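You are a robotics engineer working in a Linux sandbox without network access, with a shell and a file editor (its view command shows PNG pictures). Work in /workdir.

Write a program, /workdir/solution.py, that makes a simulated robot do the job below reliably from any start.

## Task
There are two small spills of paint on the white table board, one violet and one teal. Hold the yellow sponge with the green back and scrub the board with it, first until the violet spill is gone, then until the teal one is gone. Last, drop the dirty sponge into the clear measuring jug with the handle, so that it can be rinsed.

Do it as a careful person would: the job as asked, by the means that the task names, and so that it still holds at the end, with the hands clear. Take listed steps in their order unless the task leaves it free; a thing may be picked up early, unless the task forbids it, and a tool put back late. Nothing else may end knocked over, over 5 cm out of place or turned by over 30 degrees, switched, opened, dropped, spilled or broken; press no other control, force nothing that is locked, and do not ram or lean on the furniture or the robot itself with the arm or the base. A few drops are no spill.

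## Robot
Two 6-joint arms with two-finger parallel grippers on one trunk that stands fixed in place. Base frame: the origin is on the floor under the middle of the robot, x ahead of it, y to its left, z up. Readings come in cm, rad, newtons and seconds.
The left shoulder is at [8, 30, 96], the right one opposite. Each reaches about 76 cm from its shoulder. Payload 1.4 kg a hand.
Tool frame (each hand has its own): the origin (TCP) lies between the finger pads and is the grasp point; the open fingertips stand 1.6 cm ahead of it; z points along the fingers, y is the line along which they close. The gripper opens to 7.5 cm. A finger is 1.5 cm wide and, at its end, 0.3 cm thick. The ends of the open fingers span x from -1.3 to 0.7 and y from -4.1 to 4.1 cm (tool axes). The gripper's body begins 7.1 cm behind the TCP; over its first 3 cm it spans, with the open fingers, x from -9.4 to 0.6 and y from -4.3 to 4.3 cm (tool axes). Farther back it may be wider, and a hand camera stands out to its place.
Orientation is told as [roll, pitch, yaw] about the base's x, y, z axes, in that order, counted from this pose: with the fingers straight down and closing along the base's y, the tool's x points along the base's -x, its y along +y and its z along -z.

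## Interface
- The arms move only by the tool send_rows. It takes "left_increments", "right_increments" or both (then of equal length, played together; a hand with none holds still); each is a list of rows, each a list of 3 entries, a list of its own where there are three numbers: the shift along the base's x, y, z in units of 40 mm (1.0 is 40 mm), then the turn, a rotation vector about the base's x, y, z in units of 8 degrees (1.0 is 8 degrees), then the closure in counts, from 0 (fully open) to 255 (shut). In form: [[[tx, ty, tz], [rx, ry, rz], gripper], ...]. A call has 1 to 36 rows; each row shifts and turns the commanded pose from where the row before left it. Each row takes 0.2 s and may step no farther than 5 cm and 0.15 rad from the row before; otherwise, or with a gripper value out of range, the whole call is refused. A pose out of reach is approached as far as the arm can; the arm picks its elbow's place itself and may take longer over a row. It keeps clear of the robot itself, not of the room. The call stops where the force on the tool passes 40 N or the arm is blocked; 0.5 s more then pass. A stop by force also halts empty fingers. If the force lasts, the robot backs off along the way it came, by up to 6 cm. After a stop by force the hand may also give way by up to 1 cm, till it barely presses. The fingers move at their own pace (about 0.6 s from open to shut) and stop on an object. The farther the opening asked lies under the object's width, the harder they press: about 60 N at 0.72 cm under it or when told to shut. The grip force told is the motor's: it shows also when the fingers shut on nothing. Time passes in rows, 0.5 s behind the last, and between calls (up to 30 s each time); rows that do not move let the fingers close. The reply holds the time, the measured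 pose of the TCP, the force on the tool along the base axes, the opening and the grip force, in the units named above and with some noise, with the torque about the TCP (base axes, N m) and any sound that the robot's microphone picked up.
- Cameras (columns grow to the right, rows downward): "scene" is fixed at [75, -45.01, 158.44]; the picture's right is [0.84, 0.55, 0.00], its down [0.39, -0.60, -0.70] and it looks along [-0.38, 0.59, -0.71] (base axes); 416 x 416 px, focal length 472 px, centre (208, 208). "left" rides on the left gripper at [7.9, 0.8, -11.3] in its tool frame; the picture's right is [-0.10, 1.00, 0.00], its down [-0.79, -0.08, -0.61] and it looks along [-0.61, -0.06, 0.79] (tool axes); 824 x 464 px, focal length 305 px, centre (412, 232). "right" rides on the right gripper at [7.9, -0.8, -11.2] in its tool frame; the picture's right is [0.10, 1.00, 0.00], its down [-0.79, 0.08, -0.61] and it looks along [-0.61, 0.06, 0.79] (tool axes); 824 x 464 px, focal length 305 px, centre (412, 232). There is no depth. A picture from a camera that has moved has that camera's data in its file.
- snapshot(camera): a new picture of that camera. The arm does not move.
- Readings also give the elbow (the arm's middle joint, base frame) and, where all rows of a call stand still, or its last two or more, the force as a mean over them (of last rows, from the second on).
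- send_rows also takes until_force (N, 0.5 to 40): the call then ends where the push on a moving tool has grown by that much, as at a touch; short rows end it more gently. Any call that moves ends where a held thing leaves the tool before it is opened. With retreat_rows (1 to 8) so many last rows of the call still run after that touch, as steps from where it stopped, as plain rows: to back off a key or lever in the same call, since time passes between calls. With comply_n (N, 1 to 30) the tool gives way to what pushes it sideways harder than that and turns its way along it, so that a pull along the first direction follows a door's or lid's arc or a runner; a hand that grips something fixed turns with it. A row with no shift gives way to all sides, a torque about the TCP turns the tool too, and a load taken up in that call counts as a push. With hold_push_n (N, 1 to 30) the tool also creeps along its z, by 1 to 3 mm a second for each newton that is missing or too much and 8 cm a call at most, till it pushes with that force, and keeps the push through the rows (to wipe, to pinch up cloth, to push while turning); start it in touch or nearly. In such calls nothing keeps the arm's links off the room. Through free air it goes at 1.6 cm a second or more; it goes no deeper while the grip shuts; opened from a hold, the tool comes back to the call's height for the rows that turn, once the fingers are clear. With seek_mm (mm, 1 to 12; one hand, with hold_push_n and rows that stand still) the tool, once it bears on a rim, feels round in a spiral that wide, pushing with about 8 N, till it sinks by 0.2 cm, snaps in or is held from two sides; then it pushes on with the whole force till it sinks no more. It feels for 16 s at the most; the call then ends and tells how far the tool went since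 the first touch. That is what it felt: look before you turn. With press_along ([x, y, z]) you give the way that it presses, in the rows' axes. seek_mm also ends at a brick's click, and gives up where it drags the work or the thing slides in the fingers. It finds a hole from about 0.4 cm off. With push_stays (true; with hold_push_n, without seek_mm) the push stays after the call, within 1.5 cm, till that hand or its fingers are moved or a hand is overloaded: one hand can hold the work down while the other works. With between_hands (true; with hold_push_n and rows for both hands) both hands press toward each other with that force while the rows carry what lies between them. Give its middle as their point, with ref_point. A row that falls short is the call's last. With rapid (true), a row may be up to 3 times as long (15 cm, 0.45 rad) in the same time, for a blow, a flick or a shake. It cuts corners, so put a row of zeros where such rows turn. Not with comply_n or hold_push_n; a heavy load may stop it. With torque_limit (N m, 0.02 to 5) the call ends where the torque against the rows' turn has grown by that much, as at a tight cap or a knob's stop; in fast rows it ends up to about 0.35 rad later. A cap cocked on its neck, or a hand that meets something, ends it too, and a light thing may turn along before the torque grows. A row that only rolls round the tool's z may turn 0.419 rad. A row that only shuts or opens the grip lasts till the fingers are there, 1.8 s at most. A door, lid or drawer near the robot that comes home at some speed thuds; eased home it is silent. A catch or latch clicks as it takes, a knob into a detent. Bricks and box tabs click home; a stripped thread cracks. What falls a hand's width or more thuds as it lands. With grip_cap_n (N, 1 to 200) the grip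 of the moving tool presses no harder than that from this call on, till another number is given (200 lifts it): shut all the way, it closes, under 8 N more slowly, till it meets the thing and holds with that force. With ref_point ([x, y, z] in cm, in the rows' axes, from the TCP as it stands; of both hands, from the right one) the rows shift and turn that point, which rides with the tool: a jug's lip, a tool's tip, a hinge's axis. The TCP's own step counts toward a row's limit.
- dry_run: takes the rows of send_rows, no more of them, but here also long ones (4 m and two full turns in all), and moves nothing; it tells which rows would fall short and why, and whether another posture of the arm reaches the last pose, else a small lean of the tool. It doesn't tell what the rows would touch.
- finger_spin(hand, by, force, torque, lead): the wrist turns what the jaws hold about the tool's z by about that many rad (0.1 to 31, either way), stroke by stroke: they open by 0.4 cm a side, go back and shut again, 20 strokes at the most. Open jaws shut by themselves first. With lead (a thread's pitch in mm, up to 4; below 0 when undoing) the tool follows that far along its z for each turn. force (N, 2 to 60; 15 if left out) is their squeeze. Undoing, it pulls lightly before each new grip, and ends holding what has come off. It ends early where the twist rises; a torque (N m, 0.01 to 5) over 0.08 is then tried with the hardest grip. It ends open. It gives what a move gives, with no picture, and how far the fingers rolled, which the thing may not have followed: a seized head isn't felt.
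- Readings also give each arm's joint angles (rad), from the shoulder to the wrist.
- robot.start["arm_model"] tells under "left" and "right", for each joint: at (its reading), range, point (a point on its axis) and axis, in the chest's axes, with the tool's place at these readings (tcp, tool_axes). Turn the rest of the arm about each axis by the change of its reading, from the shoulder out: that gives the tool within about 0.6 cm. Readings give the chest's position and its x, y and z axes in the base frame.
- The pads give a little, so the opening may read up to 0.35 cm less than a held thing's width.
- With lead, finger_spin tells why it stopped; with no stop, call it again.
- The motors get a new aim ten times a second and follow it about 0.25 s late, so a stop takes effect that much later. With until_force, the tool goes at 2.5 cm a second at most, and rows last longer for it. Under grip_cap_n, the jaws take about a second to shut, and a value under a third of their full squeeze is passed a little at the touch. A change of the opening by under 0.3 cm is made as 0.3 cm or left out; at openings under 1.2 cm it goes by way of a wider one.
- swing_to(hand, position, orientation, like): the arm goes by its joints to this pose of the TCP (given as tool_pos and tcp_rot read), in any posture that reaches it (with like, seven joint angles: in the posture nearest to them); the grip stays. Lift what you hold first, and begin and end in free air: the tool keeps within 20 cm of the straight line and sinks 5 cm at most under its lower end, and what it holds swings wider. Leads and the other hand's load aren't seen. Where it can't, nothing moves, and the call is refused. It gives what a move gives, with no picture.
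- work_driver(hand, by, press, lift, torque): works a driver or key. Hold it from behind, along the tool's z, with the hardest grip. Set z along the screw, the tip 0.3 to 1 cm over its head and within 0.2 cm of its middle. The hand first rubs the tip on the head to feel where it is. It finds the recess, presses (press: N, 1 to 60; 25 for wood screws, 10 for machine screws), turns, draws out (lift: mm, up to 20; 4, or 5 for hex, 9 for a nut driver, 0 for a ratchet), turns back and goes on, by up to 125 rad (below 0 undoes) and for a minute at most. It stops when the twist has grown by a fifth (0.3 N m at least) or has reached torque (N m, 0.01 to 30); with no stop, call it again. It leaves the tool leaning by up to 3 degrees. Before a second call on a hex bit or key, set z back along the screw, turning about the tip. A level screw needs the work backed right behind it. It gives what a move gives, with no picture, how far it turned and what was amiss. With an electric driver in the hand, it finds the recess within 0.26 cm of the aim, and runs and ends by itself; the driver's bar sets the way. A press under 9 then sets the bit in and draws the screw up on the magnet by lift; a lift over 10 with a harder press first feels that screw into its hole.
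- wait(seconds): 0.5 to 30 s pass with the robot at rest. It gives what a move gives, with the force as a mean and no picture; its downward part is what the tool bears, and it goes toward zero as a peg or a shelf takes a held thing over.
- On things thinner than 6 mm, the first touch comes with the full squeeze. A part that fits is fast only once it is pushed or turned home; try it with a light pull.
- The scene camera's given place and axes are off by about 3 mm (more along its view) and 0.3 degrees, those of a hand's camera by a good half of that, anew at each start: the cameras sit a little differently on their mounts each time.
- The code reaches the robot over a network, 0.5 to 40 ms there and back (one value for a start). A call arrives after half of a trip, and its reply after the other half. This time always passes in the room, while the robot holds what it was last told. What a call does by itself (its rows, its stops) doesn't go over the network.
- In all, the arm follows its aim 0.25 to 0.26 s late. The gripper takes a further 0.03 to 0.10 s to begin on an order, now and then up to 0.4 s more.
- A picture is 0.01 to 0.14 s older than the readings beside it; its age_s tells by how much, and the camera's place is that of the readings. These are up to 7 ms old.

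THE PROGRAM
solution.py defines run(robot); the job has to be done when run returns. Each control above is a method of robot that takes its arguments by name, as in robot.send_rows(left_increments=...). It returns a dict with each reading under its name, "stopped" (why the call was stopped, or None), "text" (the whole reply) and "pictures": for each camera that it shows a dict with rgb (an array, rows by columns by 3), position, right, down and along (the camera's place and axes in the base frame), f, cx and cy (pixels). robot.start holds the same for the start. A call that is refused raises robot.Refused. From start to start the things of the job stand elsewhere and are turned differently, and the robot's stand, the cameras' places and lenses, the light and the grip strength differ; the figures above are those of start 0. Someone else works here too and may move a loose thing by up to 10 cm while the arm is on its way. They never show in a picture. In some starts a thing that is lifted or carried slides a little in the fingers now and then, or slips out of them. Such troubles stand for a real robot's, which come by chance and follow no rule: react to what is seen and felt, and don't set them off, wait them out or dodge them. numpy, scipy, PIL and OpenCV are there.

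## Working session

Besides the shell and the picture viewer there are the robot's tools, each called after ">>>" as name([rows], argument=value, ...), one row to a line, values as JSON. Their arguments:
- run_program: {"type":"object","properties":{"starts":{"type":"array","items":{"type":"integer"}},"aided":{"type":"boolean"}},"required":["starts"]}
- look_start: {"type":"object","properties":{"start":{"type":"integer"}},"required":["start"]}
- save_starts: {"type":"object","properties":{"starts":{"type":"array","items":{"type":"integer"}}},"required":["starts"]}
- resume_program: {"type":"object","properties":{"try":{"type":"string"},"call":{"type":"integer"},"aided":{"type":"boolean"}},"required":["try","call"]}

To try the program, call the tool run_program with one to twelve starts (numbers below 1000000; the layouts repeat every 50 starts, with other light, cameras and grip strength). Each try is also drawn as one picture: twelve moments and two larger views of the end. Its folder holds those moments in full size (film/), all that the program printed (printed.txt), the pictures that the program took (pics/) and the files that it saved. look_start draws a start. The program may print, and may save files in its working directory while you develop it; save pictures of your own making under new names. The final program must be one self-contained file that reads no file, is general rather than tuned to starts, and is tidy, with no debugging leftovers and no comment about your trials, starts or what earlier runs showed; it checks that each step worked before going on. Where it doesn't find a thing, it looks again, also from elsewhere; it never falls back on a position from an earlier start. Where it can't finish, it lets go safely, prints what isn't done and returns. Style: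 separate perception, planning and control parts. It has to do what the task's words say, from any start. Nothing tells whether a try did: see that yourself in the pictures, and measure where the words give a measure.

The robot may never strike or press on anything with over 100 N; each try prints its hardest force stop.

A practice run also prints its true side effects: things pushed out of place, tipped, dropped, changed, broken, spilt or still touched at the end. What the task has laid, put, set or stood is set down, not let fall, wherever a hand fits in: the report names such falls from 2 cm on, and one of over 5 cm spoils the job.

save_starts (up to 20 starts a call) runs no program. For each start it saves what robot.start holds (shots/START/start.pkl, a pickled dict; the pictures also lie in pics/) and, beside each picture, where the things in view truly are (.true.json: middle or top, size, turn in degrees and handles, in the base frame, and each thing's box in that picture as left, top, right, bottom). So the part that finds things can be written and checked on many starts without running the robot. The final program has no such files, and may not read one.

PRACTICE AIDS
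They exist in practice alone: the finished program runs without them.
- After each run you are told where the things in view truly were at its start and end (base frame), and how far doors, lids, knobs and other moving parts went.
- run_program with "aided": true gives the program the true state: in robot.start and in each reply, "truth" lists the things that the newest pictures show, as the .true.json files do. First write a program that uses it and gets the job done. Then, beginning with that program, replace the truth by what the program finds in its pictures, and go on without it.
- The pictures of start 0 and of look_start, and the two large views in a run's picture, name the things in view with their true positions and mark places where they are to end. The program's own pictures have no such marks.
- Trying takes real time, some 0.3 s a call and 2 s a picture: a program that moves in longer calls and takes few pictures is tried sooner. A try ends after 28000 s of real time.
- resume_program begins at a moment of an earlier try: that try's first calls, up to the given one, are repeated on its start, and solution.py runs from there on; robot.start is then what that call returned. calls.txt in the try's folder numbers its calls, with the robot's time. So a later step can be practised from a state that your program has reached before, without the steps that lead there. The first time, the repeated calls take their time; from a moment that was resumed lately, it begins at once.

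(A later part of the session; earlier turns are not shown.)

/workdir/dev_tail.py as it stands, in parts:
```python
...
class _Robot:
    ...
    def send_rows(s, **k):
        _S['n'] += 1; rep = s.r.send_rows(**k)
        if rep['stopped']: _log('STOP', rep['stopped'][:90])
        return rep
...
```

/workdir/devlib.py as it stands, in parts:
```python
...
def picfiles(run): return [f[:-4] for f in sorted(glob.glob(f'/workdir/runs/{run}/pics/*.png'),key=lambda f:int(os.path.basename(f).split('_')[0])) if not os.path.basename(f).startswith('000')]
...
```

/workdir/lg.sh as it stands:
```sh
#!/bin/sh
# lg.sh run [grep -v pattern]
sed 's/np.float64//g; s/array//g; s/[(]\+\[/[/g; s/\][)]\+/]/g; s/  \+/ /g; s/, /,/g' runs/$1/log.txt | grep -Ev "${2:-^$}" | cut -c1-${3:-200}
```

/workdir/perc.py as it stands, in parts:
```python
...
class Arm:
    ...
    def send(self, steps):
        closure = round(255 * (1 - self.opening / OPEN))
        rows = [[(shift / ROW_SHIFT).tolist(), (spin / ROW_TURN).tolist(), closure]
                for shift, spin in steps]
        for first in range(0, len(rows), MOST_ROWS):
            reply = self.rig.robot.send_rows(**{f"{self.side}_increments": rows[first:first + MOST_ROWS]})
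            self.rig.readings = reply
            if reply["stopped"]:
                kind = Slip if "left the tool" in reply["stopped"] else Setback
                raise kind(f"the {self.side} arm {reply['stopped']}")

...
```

>>> run_program(starts=[27,25,127,177], aided=true)

```text
start 27: the program ran to its end; ended at 357 s after 280 calls; force stops 0; side effects: none; picture: runs/025_start27/film.png
truly, at the start (base frame, cm): sponge middle [24.2, -38.4, 77.6]; measuring jug middle [47.9, -16.3, 83.2], turned -22.0 degrees; spirit level middle [43.5, -56.0, 78.6], turned -90.0 degrees; paint tray middle [67.5, 30.0, 81.1], turned to 0.0 degrees (shut 0.0, open 360.0); turntable middle [67.2, 29.9, 77.9], turned -90.0 degrees; dial middle [68.0, -43.0, 80.8], turned to 0.0 degrees (shut 0.0, open 355.0); cream grip mat middle [69.8, 27.0, 76.2], turned -80.0 degrees; wet bloom painting middle [72.2, 27.7, 83.6], turned -115.0 degrees; timer middle [68.0, -43.0, 77.7], turned -90.0 degrees; flat brush middle [54.0, -63.0, 76.8], turned -90.0 degrees; magenta-tipped stir stick middle [56.5, 63.5, 76.1], turned -4.0 degrees; paper towel middle [77.7, -19.6, 76.0], its own corners [[62.7, -6.7, 76.1], [64.9, -34.6, 76.0], [92.7, -32.4, 76.0], [90.5, -4.6, 76.1]], 100% lying open; violet-tipped stir stick middle [57.0, 66.5, 76.1], turned 2.0 degrees; black-tipped stir stick middle [56.0, 69.7, 76.1], turned -1.0 degrees
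truly, at the end (base frame, cm): sponge middle [47.3, -15.5, 81.1]; measuring jug middle [47.9, -16.3, 83.2], turned -22.0 degrees; spirit level middle [43.5, -56.0, 78.6], turned -90.0 degrees; flat brush middle [54.0, -63.0, 76.8], turned -90.0 degrees
truly, parts that move: paint tray turns from 0 (shut) to 360 (open) degrees: 0 at the start, 0 to 0 on the way, 0 at the end; dial turns from 0 (shut) to 355 (open) degrees: 0 at the start, 0 to 0 on the way, 0 at the end; gas knob of the torch turns from 0 (shut) to 90 (open) degrees: 0 at the start, 0 to 0 on the way, 0 at the end
Setback: this hold does not get the paint off
Both spills are gone and the sponge is in the jug.

start 25: the program ran to its end; ended at 203 s after 130 calls; force stops 0; side effects: none; picture: runs/025_start25/film.png
truly, at the start (base frame, cm): sponge middle [30.8, -4.0, 77.6]; measuring jug middle [62.9, 17.2, 83.2], turned -118.0 degrees; spirit level middle [53.5, -21.0, 78.6], turned -90.0 degrees; cup of varnish middle [52.0, -48.0, 79.6], turned -90.0 degrees; flat brush middle [64.0, -28.0, 76.8], turned -90.0 degrees; jug of pouring medium middle [72.0, -46.0, 83.3], turned -90.0 degrees; blower switch middle [82.0, -26.9, 81.4], slid to 0.0 (shut 0.0, open 1.4); paint blower middle [80.5, -24.1, 78.5], turned -62.0 degrees; dial middle [78.0, -8.0, 80.8], turned to 0.0 degrees (shut 0.0, open 355.0)
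truly, at the end (base frame, cm): sponge middle [64.4, 18.5, 81.1]; measuring jug middle [62.9, 17.2, 83.2], turned -118.0 degrees; cup of varnish middle [52.0, -48.0, 79.6], turned -90.0 degrees; spirit level middle [53.5, -21.0, 78.6], turned -90.0 degrees; medium pump middle [70.1, -46.0, 93.9], slid to -0.0 (shut 0.0, open 1.3)
truly, parts that move: blower switch slides from 0 (shut) to 14 (open) mm: 0 at the start, 0 to 0 on the way, 0 at the end; dial turns from 0 (shut) to 355 (open) degrees: 0 at the start, 0 to 0 on the way, 0 at the end; medium pump slides from 0 (shut) to 13 (open) mm: -0 at the start, -0 to -0 on the way, -0 at the end; gas knob of the torch turns from 0 (shut) to 90 (open) degrees: 0 at the start, 0 to 0 on the way, 0 at the end; igniter of the torch slides from 0 (shut) to 4 (open) mm: -0 at the start, -0 to -0 on the way, -0 at the end
Both spills are gone and the sponge is in the jug.

start 127: the program ran to its end; ended at 462 s after 281 calls; force stops 0; side effects: none; picture: runs/025_start127/film.png
truly, at the start (base frame, cm): sponge middle [24.2, -38.4, 77.6]; measuring jug middle [47.9, -16.3, 83.2], turned -22.0 degrees; spirit level middle [43.5, -56.0, 78.6], turned -90.0 degrees; paint tray middle [67.5, 30.0, 81.1], turned to 0.0 degrees (shut 0.0, open 360.0); turntable middle [67.2, 29.9, 77.9], turned -90.0 degrees; dial middle [68.0, -43.0, 80.8], turned to 0.0 degrees (shut 0.0, open 355.0); cream grip mat middle [69.8, 27.0, 76.2], turned -80.0 degrees; wet bloom painting middle [72.2, 27.7, 83.6], turned -115.0 degrees; timer middle [68.0, -43.0, 77.7], turned -90.0 degrees; flat brush middle [54.0, -63.0, 76.8], turned -90.0 degrees; magenta-tipped stir stick middle [56.5, 63.5, 76.1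], turned -4.0 degrees; paper towel middle [77.7, -19.6, 76.0], its own corners [[62.7, -6.7, 76.1], [64.9, -34.6, 76.0], [92.7, -32.4, 76.0], [90.5, -4.6, 76.1]], 100% lying open; violet-tipped stir stick middle [57.0, 66.5, 76.1], turned 2.0 degrees; black-tipped stir stick middle [56.0, 69.7, 76.1], turned -1.0 degrees
truly, at the end (base frame, cm): sponge middle [46.8, -15.5, 81.1]; measuring jug middle [47.9, -16.3, 83.2], turned -22.0 degrees; spirit level middle [43.5, -56.0, 78.6], turned -90.0 degrees; flat brush middle [54.0, -63.0, 76.8], turned -90.0 degrees
truly, parts that move: paint tray turns from 0 (shut) to 360 (open) degrees: 0 at the start, 0 to 0 on the way, 0 at the end; dial turns from 0 (shut) to 355 (open) degrees: 0 at the start, 0 to 0 on the way, 0 at the end; medium pump slides from 0 (shut) to 13 (open) mm: -0 at the start, -0 to -0 on the way, -0 at the end; gas knob of the torch turns from 0 (shut) to 90 (open) degrees: 0 at the start, 0 to 0 on the way, 0 at the end
Setback: this hold does not get the paint off
Both spills are gone and the sponge is in the jug.

start 177: the program ran to its end; ended at 303 s after 180 calls; force stops 0; side effects: none; picture: runs/025_start177/film.png
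truly, at the start (base frame, cm): sponge middle [24.2, -38.4, 77.6]; measuring jug middle [47.9, -16.3, 83.2], turned -22.0 degrees; spirit level middle [43.5, -56.0, 78.6], turned -90.0 degrees; paint tray middle [67.5, 30.0, 81.1], turned to 0.0 degrees (shut 0.0, open 360.0); turntable middle [67.2, 29.9, 77.9], turned -90.0 degrees; cream grip mat middle [69.8, 27.0, 76.2], turned -80.0 degrees; wet bloom painting middle [72.2, 27.7, 83.6], turned -115.0 degrees; timer middle [68.0, -43.0, 77.7], turned -90.0 degrees; flat brush middle [54.0, -63.0, 76.8], turned -90.0 degrees; magenta-tipped stir stick middle [56.5, 63.5, 76.1], turned -4.0 degrees; paper towel middle [77.7, -19.6, 76.0], its own corners [[62.7, -6.7, 76.1], [64.9, -34.6, 76.0], [92.7, -32.4, 76.0], [90.5, -4.6, 76.1]], 100% lying open; violet-tipped stir stick middle [57.0, 66.5, 76.1], turned 2.0 degrees; black-tipped stir stick middle [56.0, 69.7, 76.1], turned -1.0 degrees
truly, at the end (base frame, cm): sponge middle [46.1, -14.7, 81.1]; measuring jug middle [47.9, -16.3, 83.2], turned -22.0 degrees; spirit level middle [43.5, -56.0, 78.6], turned -90.0 degrees; flat brush middle [54.0, -63.0, 76.8], turned -90.0 degrees
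truly, parts that move: paint tray turns from 0 (shut) to 360 (open) degrees: 0 at the start, 0 to 0 on the way, 0 at the end; dial turns from 0 (shut) to 355 (open) degrees: 0 at the start, 0 to 0 on the way, 0 at the end; medium pump slides from 0 (shut) to 13 (open) mm: -0 at the start, -0 to -0 on the way, -0 at the end; blower switch slides from 0 (shut) to 14 (open) mm: 0 at the start, 0 to 0 on the way, 0 at the end; gas knob of the torch turns from 0 (shut) to 90 (open) degrees: 0 at the start, 0 to 0 on the way, 0 at the end
Both spills are gone and the sponge is in the jug.
```

```bash
cd /workdir; for r in 27 127 177; do ./lg.sh 025_start$r '^.{9} (jug|hold|injug)|^[0-9. ]+ (jug|hold|injug)' 190; echo; done
```

```text
 11.4 5 park [[ 30.,-42.,106.],[20.,30.],[ 28.,34.,110.],[-40.,45.]]
 11.4 8 track none 2_right
 11.4 8 calib -30.0 [] [0. 0. 0. 0. 0. 0.] [0. 0. 0.]
 11.4 8 calib 30.0 [9] [-0.9 0.9 0.1 0.3 -2.3 1.6] [0.06 0.02 0.04]
 11.4 8 park [[ 30.,-42.,106.],[20.,30.],[ 28.,34.,110.],[-40.,45.]]
 11.4 8 survey rinsing False sponge [ 24.58,-39.12,77.6 ],[0.,0.,1.] true [ 24.2 -38.4 77.6] {'violet': [ 30.34,-22.53],True),'teal': [ 28.51,-50.58],False)}
 39.5 23 park [[ 30.,-42.,106.],[20.,30.],[ 28.,34.,110.],[-40.,45.]]
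 39.5 26 track none 12_right
 39.5 26 calib -30.0 [] [0. 0. 0. 0. 0. 0.] [0. 0. 0.]
 39.5 26 calib 30.0 [9] [-1. 1. 0.2 0.2 -2.3 1.6] [0.05 0.05 0.04]
 39.5 26 park [[ 30.,-42.,106.],[20.,30.],[ 28.,34.,110.],[-40.,45.]]
 39.5 26 survey rinsing False sponge [ 24.58,-39.11,77.6 ],[0.,0.,1.] true [ 24.2 -38.4 77.6] {'violet': [ 30.34,-22.53],True),'teal': [ 28.51,-50.58],False)}
 39.5 26 calib -30.0 [9,8,9,9,9,8,9] [ 0.6 -0.4 0.5 -1. 0.9 1.3] [ 0.25 -0.82 -0.15]
 39.5 26 choose right 1.5 [ 24.58 -39.11 78.4 ] [-28. 4. 0.] shift None clutter 5.5
 51.7 39 closed in err in tool [-0.03 0.03 0.05] seen-plan [-0.2 0.1 0.27] seen-true [ 0.18 -0.62 0.27]
 75.4 65 down [ 0.72 0.29 -1.27] F [-3.3,-1.6,20.7] [-48. 4. 0.]
 75.4 65 spiral [4.5 3. 3.75 4.5 4.5 4.5 4.5 4.5 4.5 4.5 4.5 4.5 ] 1.4
119.5 79 remains violet [[ 29.11,-24.56],(1.37)),[ 31.63,-23.79],(0.39))] insight 1.00 ['22_right','23_scene','28_right','29_scene']
133.3 95 down [-0.08 0.02 -1.67] F [-4.7,-0.8,24.9] [-27. 4. -0.]
133.3 95 spiral [4.5 3.75 4.5 4.5 4.5 4.5 4.5 4.5 4.5 4.5 4.5 4.5 ] 0.7
157.0 109 remains violet [] insight 1.00 ['22_right','23_scene','34_right','35_scene']
174.8 130 down [-0.08 0.03 -1.52] F [-3.8,2.3,16.1] [-42. 4. 0.]
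174.8 130 spiral [4.5 4.5 4.5 4.5 4.5 4.5 4.5 4.5 4.5 4.5 4.5 4.5] 0.0
202.9 145 remains teal [[ 27.01,-52.27],(0.82)),[ 30.4 ,-47.99],(0.73)),[ 29.01,-53.03],(0.33)),[ 28.23,-51.89],(0.27)),[ 29.89,-53.54],(0.22))] insight 1.00 ['37_right','38_scene','43_right
215.5 159 down [ 0.15 -0.2 -0.79] F [-2.2,3.1,17.3] [-47. 9. 0.]
215.5 159 spiral [4.5 4.5 4.5 4.5 4.5 4.5 4.5 4.5 4.5 4.5 4.5 4.5] 0.0
232.6 174 remains teal [[ 30.49,-48.11],(0.68)),[ 26.2 ,-51.54],(0.38))] insight 1.00 ['37_right','38_scene','49_right','50_scene']
244.7 188 down [ 0.16 -0.23 -0.83] F [-2.8,1.7,16.9] [-36. 9. 0.]
244.7 188 spiral [4.5 4.5 4.5 4.5 4.5 4.5 4.5 4.5 4.5 4.5 4.5 4.5] 0.0
272.5 203 remains teal [[ 26.12,-51.44],(0.29))] insight 1.00 ['37_right','38_scene','55_right','56_scene']
272.5 203 SETBACK in advance this hold does not get the paint off
288.0 212 down [ 0.06 0.12 -0.75] F [-1.9,-1.9,10.3] [17. 9. -0.]
290.6 213 release right [ 30.34 -22.52 77.87] [17. 9. -0.]
296.1 215 park [[ 30.,-42.,106.],[ 0.,30.],[ 28.,34.,110.],[-40.,45.]]
296.1 218 calib -30.0 [8] [ 1.1 -0.6 0.3 -0.6 1. 1.4] [ 0.14 -0.95 -0.29]
296.1 218 calib 30.0 [8] [-0.9 0.8 0.1 0.1 -2.5 1.5] [0.05 0.02 0.03]
296.1 218 park [[ 30.,-42.,106.],[ 0.,30.],[ 28.,34.,110.],[-40.,45.]]
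296.1 218 survey rinsing False sponge [ 30.48,-22.44,77.6 ],[0.,0.,1.] true [ 30.2 -21.8 77.6] {'violet': [ 30.34,-22.53],True),'teal': [ 28.65,-50.54],True)}
296.1 218 choose right -0.5 [ 30.48 -22.44 78.4 ] [17. 11. 0.] shift None clutter 11.8
307.2 230 closed in err in tool [-0.02 0.03 -0.02] seen-plan [-0.3 -0.1 0.26] seen-true [-0.02 -0.74 0.27]
307.2 231 STOP stopped in row 4 (right hand): the held thing left the tool; the commanded pose is now the
326.7 249 down [ 0.37 -0.17 -0.93] F [-3.1,2.0,16.6] [-47. 11. 0.]
326.7 249 spiral [4.5 4.5 4.5 4.5 4.5 4.5 4.5 4.5 4.5 4.5 4.5 4.5] 0.3
339.2 263 remains teal [] insight 1.00 ['37_right','38_scene','72_right','73_scene']
351.3 275 release right [ 46.05 -16.53 94.95] [-157. 89. 175.]
357.1 277 park [[ 30.,-42.,106.],[20.,30.],[ 28.,34.,110.],[-40.,45.]]
357.1 280 survey rinsing True sponge None true [ 47.3 -15.5 81.1] {'violet': [ 30.34,-22.53],True),'teal': [ 28.65,-50.54],True)}

 11.1 5 park [[ 30.,-42.,106.],[20.,30.],[ 30.,42.,106.],[-20.,30.]]
 11.1 8 track none 2_right
 11.1 8 calib -30.0 [] [0. 0. 0. 0. 0. 0.] [0. 0. 0.]
 11.1 8 track none 3_left
 11.1 8 calib 30.0 [] [0. 0. 0. 0. 0. 0.] [0. 0. 0.]
 11.1 8 park [[ 30.,-42.,106.],[20.,30.],[ 30.,42.,106.],[-20.,30.]]
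 11.1 8 survey rinsing False sponge [ 24.34,-39.39,77.6 ],[0.,0.,1.] true [ 24.2 -38.4 77.6] {'violet': [ 30.2 ,-22.82],True),'teal': [ 28.32,-51. ],True)}
 41.2 24 park [[ 30.,-42.,106.],[ 0.,30.],[ 28.,34.,110.],[-40.,45.]]
 41.2 27 track none 12_right
 41.2 27 calib -30.0 [] [0. 0. 0. 0. 0. 0.] [0. 0. 0.]
 41.2 27 calib 30.0 [9] [-0.7 1. 0.2 0.2 -2.5 1.5] [0.07 0.01 0.04]
 41.2 27 park [[ 30.,-42.,106.],[ 0.,30.],[ 28.,34.,110.],[-40.,45.]]
 41.2 27 survey rinsing False sponge [ 24.33,-39.39,77.6 ],[0.,0.,1.] true [ 24.2 -38.4 77.6] {'violet': [ 30.2 ,-22.82],True),'teal': [ 28.32,-51. ],True)}
 41.2 27 calib -30.0 [10,9,9,10,9,8,9] [-0.3 -0.7 0.4 -1. 1. 0.4] [-0.2 -0.68 -0.09]
 41.2 27 choose right 1.3 [ 24.33 -39.39 78.4 ] [-27. 4. -0.] shift None clutter 6.0
 52.6 40 closed in err in tool [ 0.02 -0.01 0.11] seen-plan [-0.13 0.04 0.16] seen-true [ 0.01 -0.95 0.16]
 72.9 63 down [ 0.39 0.26 -1.2 ] F [-2.0,-1.2,22.2] [-48. 4. 0.]
 72.9 63 spiral [4.5 3. 3.75 4.5 4.5 4.5 4.5 4.5 4.5 4.5 4.5 4.5 ] 1.4
117.7 78 remains violet [[ 28.82,-25.07],(1.31)),[ 32.29,-20.68],(0.47))] insight 1.00 ['22_right','23_scene','28_right','29_scene']
130.2 93 down [ 0.07 0.06 -1.46] F [-3.5,0.0,21.9] [-28. 4. 0.]
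130.2 93 spiral [4.5 3.75 4.5 4.5 4.5 4.5 4.5 4.5 4.5 4.5 4.5 4.5 ] 0.7
173.3 107 remains violet [[ 32.26,-20.59],(0.41)),[ 29.55,-26.16],(0.37))] insight 1.00 ['22_right','23_scene','34_right','35_scene']
188.6 122 down [ 0.21 0.14 -0.77] F [-3.9,-0.9,19.0] [110. 7. 0.]
188.6 122 spiral [1.5 2.25 3. 4.5 4.5 4.5 4.5 4.5 4.5 4.5 4.5 3. ] 3.2
234.8 137 remains violet [[ 29.57,-26.21],(0.36))] insight 1.00 ['22_right','23_scene','40_right','41_scene']
234.8 137 SETBACK in advance this hold does not get the paint off
247.0 145 down [ 0.08 -0.02 -0.52] F [-0.6,-1.0,8.4] [-27. 7. 0.]
249.5 146 release right [ 24.33 -39.37 78.15] [-27. 6. -0.]
255.1 148 park [[ 30.,-42.,106.],[20.,30.],[ 28.,34.,110.],[-40.,45.]]
255.1 151 track none 44_right
255.1 151 calib -30.0 [] [-0.3 -0.7 0.4 -1. 1. 0.4] [-0.2 -0.68 -0.09]
255.1 151 calib 30.0 [8] [-1.5 0.9 0.7 0.5 -2.6 1.2] [-0.01 0.06 -0.01]
255.1 151 park [[ 30.,-42.,106.],[20.,30.],[ 28.,34.,110.],[-40.,45.]]
255.1 151 survey rinsing False sponge [ 24.5 ,-39.41,77.6 ],[0.,0.,1.] true [ 24.3 -38.4 77.6] {'violet': [ 30.2 ,-22.82],True),'teal': [ 28.32,-51. ],True)}
255.1 151 choose right 0.8 [ 24.5 -39.41 78.4 ] [-27. -10. 0.] shift None clutter 6.6
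266.3 164 closed in err in tool [ 0.1 0.01 -0. ] seen-plan [-0.39 0.15 0.25] seen-true [-0.19 -0.87 0.25]
283.9 183 down [-0.07 0.33 -1. ] F [-1.0,-1.0,16.5] [-31. -10. -0.]
283.9 183 spiral [4.5 4.5 4.5 4.5 4.5 4.5 4.5 4.5 4.5 4.5 4.5 4.5] 0.7
327.2 197 remains violet [] insight 1.00 ['22_right','23_scene','57_right','58_scene']
341.4 215 down [-0.19 0.11 -0.92] F [-0.5,0.9,10.5] [-43. -10. -0.]
341.4 215 spiral [4.5 4.5 4.5 4.5 4.5 4.5 4.5 4.5 4.5 4.5 4.5 4.5] 0.0
385.6 230 remains teal [[ 27.61,-53.36],(0.9))] insight 1.00 ['60_right','61_scene','66_right','67_scene']
398.4 245 down [-0.1 0.19 -0.96] F [-1.2,0.9,11.2] [-47. -10. 0.]
398.4 245 spiral [4.5 4.5 4.5 4.5 4.5 4.5 4.5 4.5 4.5 4.5 4.5 4.5] 0.0
441.9 259 remains teal [] insight 1.00 ['60_right','61_scene','72_right','73_scene']
456.2 276 release right [ 46.48 -16.52 93.25] [18. 82. 0.]
462.0 278 park [[ 30.,-42.,106.],[20.,30.],[ 28.,34.,110.],[-40.,45.]]
462.0 281 survey rinsing True sponge None true [ 46.8 -15.5 81.1] {'violet': [ 30.2 ,-22.82],True),'teal': [ 28.32,-51. ],True)}

 11.3 5 park [[ 30.,-42.,106.],[20.,30.],[ 28.,34.,110.],[-40.,45.]]
 11.3 8 track none 2_right
 11.3 8 calib -30.0 [] [0. 0. 0. 0. 0. 0.] [0. 0. 0.]
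 11.3 8 calib 30.0 [9] [-0.9 0.7 0.1 0.3 -2.3 1.6] [0.04 0.01 0.04]
 11.3 8 park [[ 30.,-42.,106.],[20.,30.],[ 28.,34.,110.],[-40.,45.]]
 11.3 8 survey rinsing False sponge [ 24.01,-39.16,77.6 ],[0.,0.,1.] true [ 24.2 -38.4 77.6] {'violet': [ 29.89,-22.55],True),'teal': [ 27.88,-50.84],True)}
 40.2 23 park [[ 30.,-42.,106.],[20.,30.],[ 28.,34.,110.],[-40.,45.]]
 40.2 26 track none 12_right
 40.2 26 calib -30.0 [] [0. 0. 0. 0. 0. 0.] [0. 0. 0.]
 40.2 26 calib 30.0 [9] [-0.9 0.8 0.2 0.2 -2.3 1.5] [0.05 0.02 0.03]
 40.2 26 park [[ 30.,-42.,106.],[20.,30.],[ 28.,34.,110.],[-40.,45.]]
 40.2 26 survey rinsing False sponge [ 24. ,-39.17,77.6 ],[0.,0.,1.] true [ 24.2 -38.4 77.6] {'violet': [ 29.89,-22.55],True),'teal': [ 27.88,-50.84],True)}
 40.2 26 calib -30.0 [10,9,9,10,9,8,9] [-0.1 0.8 0.2 -1. 1.2 0.4] [ 0.16 -0.67 0.3 ]
 40.2 26 choose right 0.6 [ 24. -39.17 78.4 ] [-27. -3. 0.] shift None clutter 6.0
 51.0 38 closed in err in tool [0.02 0.02 0.07] seen-plan [-0.4 0.21 0.73] seen-true [-0.6 -0.56 0.73]
 69.4 58 down [ 0.02 0.29 -0.69] F [-0.2,-0.4,13.7] [-48. -3. 0.]
 69.4 58 spiral [4.5 3.75 3.75 4.5 4.5 4.5 4.5 4.5 4.5 4.5 4.5 4.5 ] 1.2
113.2 72 remains violet [[ 29.33,-22.93],(0.48)),[ 28.76,-24.8 ],(0.4))] insight 1.00 ['22_right','23_scene','28_right','29_scene']
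125.9 86 down [-0.04 0.37 -0.92] F [-2.2,-2.2,18.9] [-48. -3. -0.]
125.9 86 spiral [4.5 4.5 4.5 4.5 4.5 4.5 4.5 4.5 4.5 4.5 4.5 4.5] 1.1
169.7 100 remains violet [] insight 1.00 ['22_right','23_scene','34_right','35_scene']
184.9 119 down [ 0. 0.08 -0.77] F [-0.5,0.4,12.5] [-44. -3. -0.]
184.9 119 spiral [4.5 4.5 4.5 4.5 4.5 4.5 4.5 4.5 4.5 4.5 4.5 4.5] 0.0
229.2 134 remains teal [[ 28.63,-52.34],(0.86)),[ 26.92,-54.04],(0.49))] insight 1.00 ['37_right','38_scene','43_right','44_scene']
241.4 148 down [ 0.04 0. -0.7 ] F [0.4,-0.6,11.9] [-45. -3. 0.]
241.4 148 spiral [4.5 4.5 4.5 4.5 4.5 4.5 4.5 4.5 4.5 4.5 4.5 4.5] 0.0
285.8 163 remains teal [] insight 1.00 ['37_right','38_scene','49_right','50_scene']
297.3 175 release right [ 45.26 -16.4 93.39] [20. 82. -0.]
302.9 177 park [[ 30.,-42.,106.],[20.,30.],[ 28.,34.,110.],[-40.,45.]]
302.9 180 survey rinsing True sponge None true [ 46.1 -14.7 81.1] {'violet': [ 29.89,-22.55],True),'teal': [ 27.88,-50.84],True)}
```

```bash
cd /workdir && sed -n '64,80p;94,108p;158,172p;248,262p' runs/025_start27/calls.txt | tr '\n' ';' | sed 's/send_rows//g'; echo; ./lg.sh 025_start27 'jug|calib|park|survey|remains|spiral' 170 | head -40; python3 - <<'E'
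from devlib import *
f=picfiles('025_start27'); ims=[cv2.imread(f[i]+'.png') for i in (22,25,28,34,43,49)]
cv2.imwrite('tmp/m.png',np.vstack([np.hstack(ims[i:i+2]) for i in(0,2,4)]))
E
```

```text
64 74.7 s ;65 75.4 s ;66 79.8 s ;67 84.1 s ;68 88.5 s ;69 92.8 s ;70 97.2 s ;71 101.5 s ;72 105.9 s ;73 110.2 s ;74 114.6 s ;75 116.5 s ;76 119.5 s ;77 119.5 s snapshot;78 119.6 s snapshot;79 119.7 s snapshot;80 122.2 s ;94 132.6 s ;95 133.3 s ;96 137.7 s ;97 142.0 s ;98 146.4 s ;99 148.7 s ;100 149.5 s ;101 150.2 s ;102 151.0 s ;103 151.8 s ;104 152.5 s ;105 154.5 s ;106 157.0 s ;107 157.0 s snapshot;108 157.1 s snapshot;158 214.8 s ;159 215.5 s ;160 219.9 s ;161 221.8 s ;162 222.6 s ;163 223.4 s ;164 224.1 s ;165 224.9 s ;166 225.6 s ;167 226.4 s ;168 227.1 s ;169 229.1 s ;170 231.6 s ;171 232.6 s ;172 232.6 s snapshot;248 325.9 s ;249 326.7 s ;250 328.4 s ;251 329.4 s ;252 330.1 s ;253 330.9 s ;254 331.7 s ;255 332.4 s ;256 333.2 s ;257 333.9 s ;258 334.7 s ;259 336.6 s ;260 339.2 s ;261 339.2 s snapshot;262 339.3 s snapshot;
 11.4 8 track none 2_right
 39.5 26 track none 12_right
 39.5 26 choose right 1.5 [ 24.58 -39.11 78.4 ] [-28. 4. 0.] shift None clutter 5.5
 51.7 39 closed in err in tool [-0.03 0.03 0.05] seen-plan [-0.2 0.1 0.27] seen-true [ 0.18 -0.62 0.27]
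 55.4 42 hold 3.3 8.6 held [0.02 0. 1.44] seen [-0.1 -0.25 1.88] pitch 0 ag 0.87 21_right est-true [ 0.35 -0.59 0.05] tcp [ 23.93 -38.78 86.19] [-28. 2. 0.]
 59.3 45 hold 3.3 8.3 held [0.02 0. 1.44] seen [-0.16 0.1 2.03] pitch -1 ag 0.87 22_right est-true [ 0.32 -0.59 0.01] tcp [ 29.04 -38.5 88.06] [5. 4. 0.]
 62.6 49 hold 3.3 8.1 held [0.02 0. 1.44] seen [-0.13 -0.01 2.02] pitch -1 ag 0.87 25_right est-true [ 0.18 -0.55 0.04] tcp [ 30.03 -22.39 86.18] [-48. 4. -0.]
 75.4 65 down [ 0.72 0.29 -1.27] F [-3.3,-1.6,20.7] [-48. 4. 0.]
119.5 77 hold 3.31 10.0 held [0.02 0. 1.44] seen [0.06 0.13 1.4 ] pitch 7 ag 0.89 28_right est-true [ 0.46 -0.58 -0.4 ] tcp [ 29.19 -38.21 88.34] [5. 4. 1.]
122.2 81 hold 3.31 9.5 held [0.02 0. 1.44] seen [ 0.07 -0.03 1.35] pitch 7 ag 0.89 31_right est-true [ 0.31 -0.73 -0.5 ] tcp [ 29.23 -24.5 86.44] [-26. 5. 0.]
133.3 95 down [-0.08 0.02 -1.67] F [-4.7,-0.8,24.9] [-27. 4. -0.]
157.0 107 hold 3.48 9.3 held [0.02 0. 1.44] seen [ 0.05 -0.02 1.34] pitch 8 ag 0.90 34_right est-true [ 0.51 -0.62 -0.43] tcp [ 29.13 -38.23 88.31] [5. 4. 0.]
160.1 111 hold 3.48 8.7 held [0.02 0. 1.44] seen [ 0.07 -0.07 1.3 ] pitch 8 ag 0.90 37_right est-true [ 0.45 -0.51 -0.46] tcp [ 36.09 -36.48 88.08] [-37. 4. 0.]
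163.0 115 hold 3.48 9.4 held [0.02 0. 1.44] seen [ 0.07 -0.05 1.31] pitch 8 ag 0.90 40_right est-true [ 0.6 -0.77 -0.34] tcp [ 28.55 -50.3 86.1 ] [-43. 4. -0.]
174.8 130 down [-0.08 0.03 -1.52] F [-3.8,2.3,16.1] [-42. 4. 0.]
202.9 143 hold 3.48 9.5 held [0.1 0. 0.67] seen [0.1 0.02 1.22] pitch 9 ag 0.91 43_right est-true [ 0.39 -0.45 0.26] tcp [ 35.74 -36.48 87.93] [-37. 4. -1.]
206.0 147 hold 3.48 8.3 held [0.1 0. 0.67] seen [ 0.1 -0.05 1.22] pitch 9 ag 0.90 46_right est-true [ 0.43 -0.68 0.35] tcp [ 27.23 -52.28 85.33] [-47. 9. 0.]
215.5 159 down [ 0.15 -0.2 -0.79] F [-2.2,3.1,17.3] [-47. 9. 0.]
232.6 172 hold 3.48 9.2 held [0.1 0. 0.67] seen [0.1 0.01 1.2 ] pitch 10 ag 0.91 49_right est-true [ 0.42 -0.54 0.25] tcp [ 35.96 -36.48 88.12] [-37. 4. -0.]
235.3 176 hold 3.48 9.2 held [0.1 0. 0.67] seen [ 0.11 -0.03 1.25] pitch 10 ag 0.90 52_right est-true [ 0.44 -0.64 0.29] tcp [ 30.54 -47.94 85.06] [-37. 8. -0.]
244.7 188 down [ 0.16 -0.23 -0.83] F [-2.8,1.7,16.9] [-36. 9. 0.]
272.5 201 hold 3.48 8.9 held [0.1 0. 0.67] seen [ 0.12 -0.01 1.15] pitch 11 ag 0.91 55_right est-true [ 0.47 -0.48 0.18] tcp [ 35.92 -36.61 88.05] [-37. 4. -0.]
272.5 203 SETBACK in advance this hold does not get the paint off
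288.0 212 down [ 0.06 0.12 -0.75] F [-1.9,-1.9,10.3] [17. 9. -0.]
290.6 213 release right [ 30.34 -22.52 77.87] [17. 9. -0.]
296.1 218 choose right -0.5 [ 30.48 -22.44 78.4 ] [17. 11. 0.] shift None clutter 11.8
307.2 230 closed in err in tool [-0.02 0.03 -0.02] seen-plan [-0.3 -0.1 0.26] seen-true [-0.02 -0.74 0.27]
307.2 231 STOP stopped in row 4 (right hand): the held thing left the tool; the commanded pose is now the
312.8 234 hold 3.22 8.8 held [0.13 0. 1.37] seen [-0.03 0.07 1.81] pitch 7 ag 0.88 68_right est-true [ 0.11 -0.63 -0.03] tcp [ 29.93 -22.67 86.25] [17. 9. 1.]
316.2 236 hold 3.22 9.2 held [0.13 0. 1.37] seen [-0.04 0.11 1.84] pitch 7 ag 0.88 69_right est-true [ 0.48 -0.64 0.1 ] tcp [ 26.08 -50.94 86.47] [-47. 11. -0.]
326.7 249 down [ 0.37 -0.17 -0.93] F [-3.1,2.0,16.6] [-47. 11. 0.]
339.2 261 hold 3.22 9.2 held [0.13 0. 1.37] seen [-0.01 0.16 1.8 ] pitch 8 ag 0.88 72_right est-true [ 0.37 -0.49 0.03] tcp [ 36.28 -36.4 88.41] [-37. 5. 1.]
344.4 265 hold 3.22 9.2 held [0.13 0. 1.37] seen [0.03 0.12 1.83] pitch 10 ag 0.87 75_right est-true [-0.1 -0.48 -0.16] tcp [ 42.21 -17.91 104.78] [-29. 89. 48.]
347.2 269 hold 3.22 9.6 held [0.13 0. 1.37] seen [0.02 0.15 1.8 ] pitch 9 ag 0.87 78_right est-true [-0.05 -0.52 -0.05] tcp [ 45.75 -16.46 98.39] [-20. 89. 39.]
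351.3 275 release right [ 46.05 -16.53 94.95] [-157. 89. 175.]
```

View /workdir/tmp/m.png

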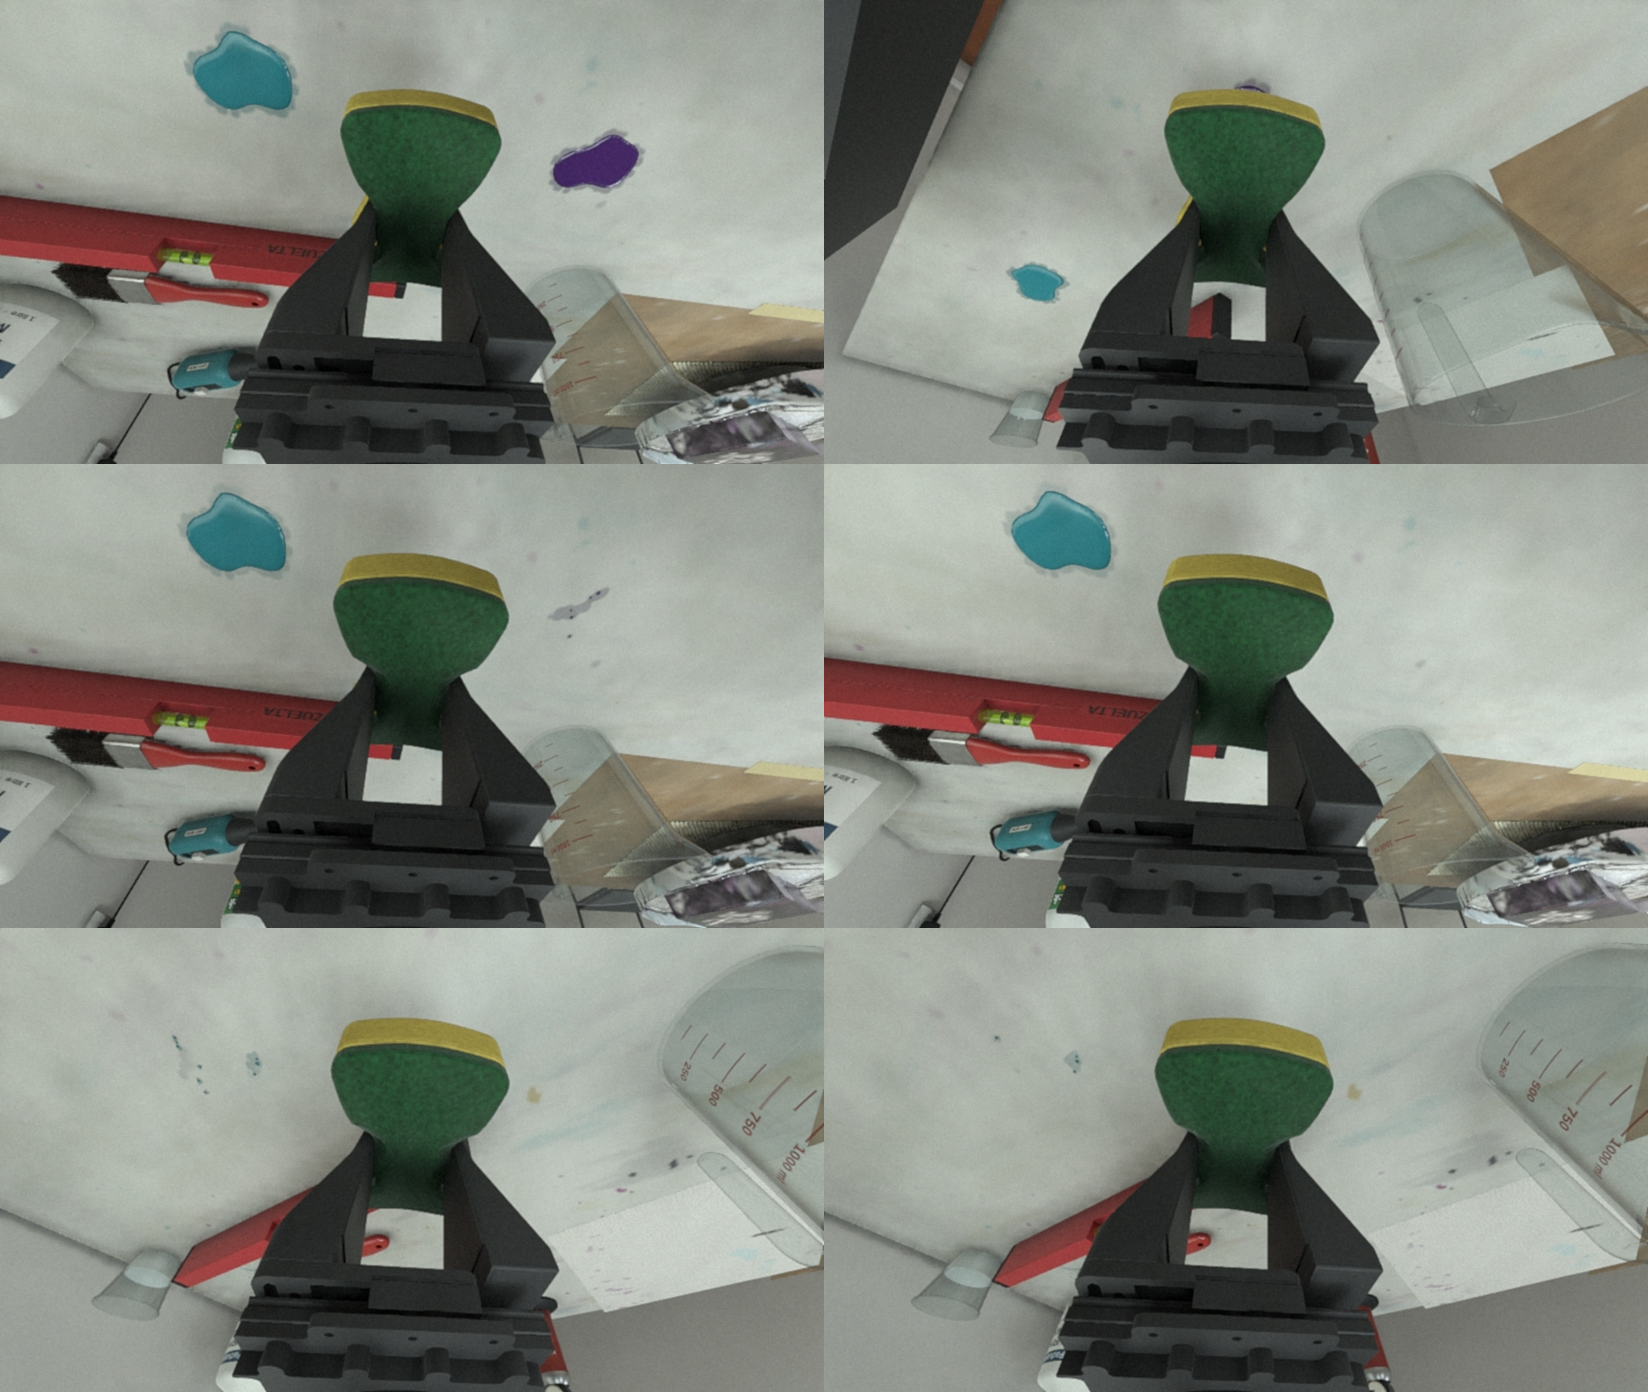

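```bash
cd /workdir && cat > solution.py <<'E'
import numpy as np
def run(robot):
    print(robot.start['text'][:900])
    a=np.arange(19)*2*np.pi/18; P=np.stack([np.cos(a),np.sin(a),0*a],1)*2.5
    for k in range(3):
        r=robot.send_rows(right_increments=[[(d/4).tolist(),[0,0,0],143] for d in np.diff(P,axis=0)])
        print(r['t'],r['stopped'],[k for k in r if not k.startswith(('left','right'))]); print(r['text'][:330])
E
```

```text
(no output)
```

>>> resume_program(try="025_start27", call=251, aided=true)

```text
start 27: the program ran to its end; ended at 332 s after 3 calls; force stops 0; side effects: sponge is still touched; picture: runs/026_start27/film.png
truly, at the start (base frame, cm): sponge middle [24.2, -38.4, 77.6]; measuring jug middle [47.9, -16.3, 83.2], turned -22.0 degrees; spirit level middle [43.5, -56.0, 78.6], turned -90.0 degrees; paint tray middle [67.5, 30.0, 81.1], turned to 0.0 degrees (shut 0.0, open 360.0); turntable middle [67.2, 29.9, 77.9], turned -90.0 degrees; dial middle [68.0, -43.0, 80.8], turned to 0.0 degrees (shut 0.0, open 355.0); cream grip mat middle [69.8, 27.0, 76.2], turned -80.0 degrees; wet bloom painting middle [72.2, 27.7, 83.6], turned -115.0 degrees; timer middle [68.0, -43.0, 77.7], turned -90.0 degrees; flat brush middle [54.0, -63.0, 76.8], turned -90.0 degrees; magenta-tipped stir stick middle [56.5, 63.5, 76.1], turned -4.0 degrees; paper towel middle [77.7, -19.6, 76.0], its own corners [[62.7, -6.7, 76.1], [64.9, -34.6, 76.0], [92.7, -32.4, 76.0], [90.5, -4.6, 76.1]], 100% lying open; violet-tipped stir stick middle [57.0, 66.5, 76.1], turned 2.0 degrees; black-tipped stir stick middle [56.0, 69.7, 76.1], turned -1.0 degrees
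truly, at the end (base frame, cm): sponge middle [25.9, -50.9, 77.5]; measuring jug middle [47.9, -16.3, 83.2], turned -22.0 degrees; spirit level middle [43.5, -56.0, 78.6], turned -90.0 degrees; flat brush middle [54.0, -63.0, 76.8], turned -90.0 degrees; cup of varnish middle [42.0, -83.0, 79.6], turned -90.0 degrees; timer middle [68.0, -43.0, 77.7], turned -90.0 degrees; dial middle [68.0, -43.0, 80.8], turned to 0.0 degrees (shut 0.0, open 355.0)
truly, parts that move: paint tray turns from 0 (shut) to 360 (open) degrees: 0 at the start, 0 to 0 on the way, 0 at the end; dial turns from 0 (shut) to 355 (open) degrees: 0 at the start, 0 to 0 on the way, 0 at the end; blower switch slides from 0 (shut) to 14 (open) mm: 0 at the start, 0 to 0 on the way, 0 at the end
t: 329.4
left_tool_pos: [27.97, 34.01, 110.17]
left_tcp_rot: [0.0, -0.778, -0.698]
left_force: [0.0, -1.2, -0.3]
left_torque: [0.07, 0.04, -0.01]
left_opening: 7.5
left_finger_force: 0.0
left_joint angles: [-0.552, -0.335, 0.0, 1.684, 1.491, 0.841, -1.134]
left_elbow: [0.29, 26.52, 120.9]
right_tool_pos: [25.93, -50.39, 78.04]
right_tcp_rot: [-0.01, -0.218, -0.806]
right_force: [-0.8, -2.8, 14.7]
right_torque: [0.0, -0.02, 0.05]
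right_opening: 3.3
right_finger_force: 13.8
right_joint angles: [-0.792, 0.328, 0.0, 2.309, 0.286, 1.583, 0.014]
right_elbow: [13.39, -37.51, 121.0]
right hand out of reach, approached as far as the arm can: row 2 (row 2: the arm would meet the robot's body; short by 0.8 cm and 0.0 rad)
right joints allow a turn about the tool's z of: [2.094, 0.0]
chest position: [-0.03, 0.03, 95.99]
chest axes: [[1.0, 0.0, 0.0002], [0.0, 1.0, -0.0003], [-0.0002, 0.0003, 1.0]]
330.1 None ['stopped', 'text', 't', 'chest position', 'chest axes', 'truth', 'pictures']
t: 330.1
left_tool_pos: [27.97, 34.01, 110.17]
left_tcp_rot: [0.0, -0.778, -0.698]
left_force: [-0.2, 0.0, -1.2]
left_torque: [0.0, 0.0, 0.02]
left_opening: 7.5
left_finger_force: 0.0
left_joint angles: [-0.552, -0.335, 0.0, 1.684, 1.491, 0.841, -1.134]
left_elbow: [0.29, 26.52, 120.9]
right_tool_pos: [25.93, -50.39, 78.04]
righ
330.9 None ['stopped', 'text', 't', 'chest position', 'chest axes', 'truth', 'pictures']
t: 330.9
left_tool_pos: [27.97, 34.01, 110.17]
left_tcp_rot: [-0.002, -0.778, -0.698]
left_force: [-0.3, -0.3, -0.6]
left_torque: [0.0, -0.01, 0.03]
left_opening: 7.5
left_finger_force: 0.1
left_joint angles: [-0.552, -0.335, 0.0, 1.684, 1.491, 0.841, -1.134]
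left_elbow: [0.29, 26.52, 120.9]
right_tool_pos: [25.93, -50.39, 78.04
331.6 None ['stopped', 'text', 't', 'chest position', 'chest axes', 'truth', 'pictures']
t: 331.6
left_tool_pos: [27.97, 34.01, 110.17]
left_tcp_rot: [-0.002, -0.778, -0.698]
left_force: [0.5, -0.7, -0.8]
left_torque: [-0.01, 0.01, 0.03]
left_opening: 7.5
left_finger_force: 0.1
left_joint angles: [-0.552, -0.335, 0.0, 1.684, 1.491, 0.841, -1.134]
left_elbow: [0.29, 26.52, 120.9]
right_tool_pos: [25.93, -50.39, 78.04
```

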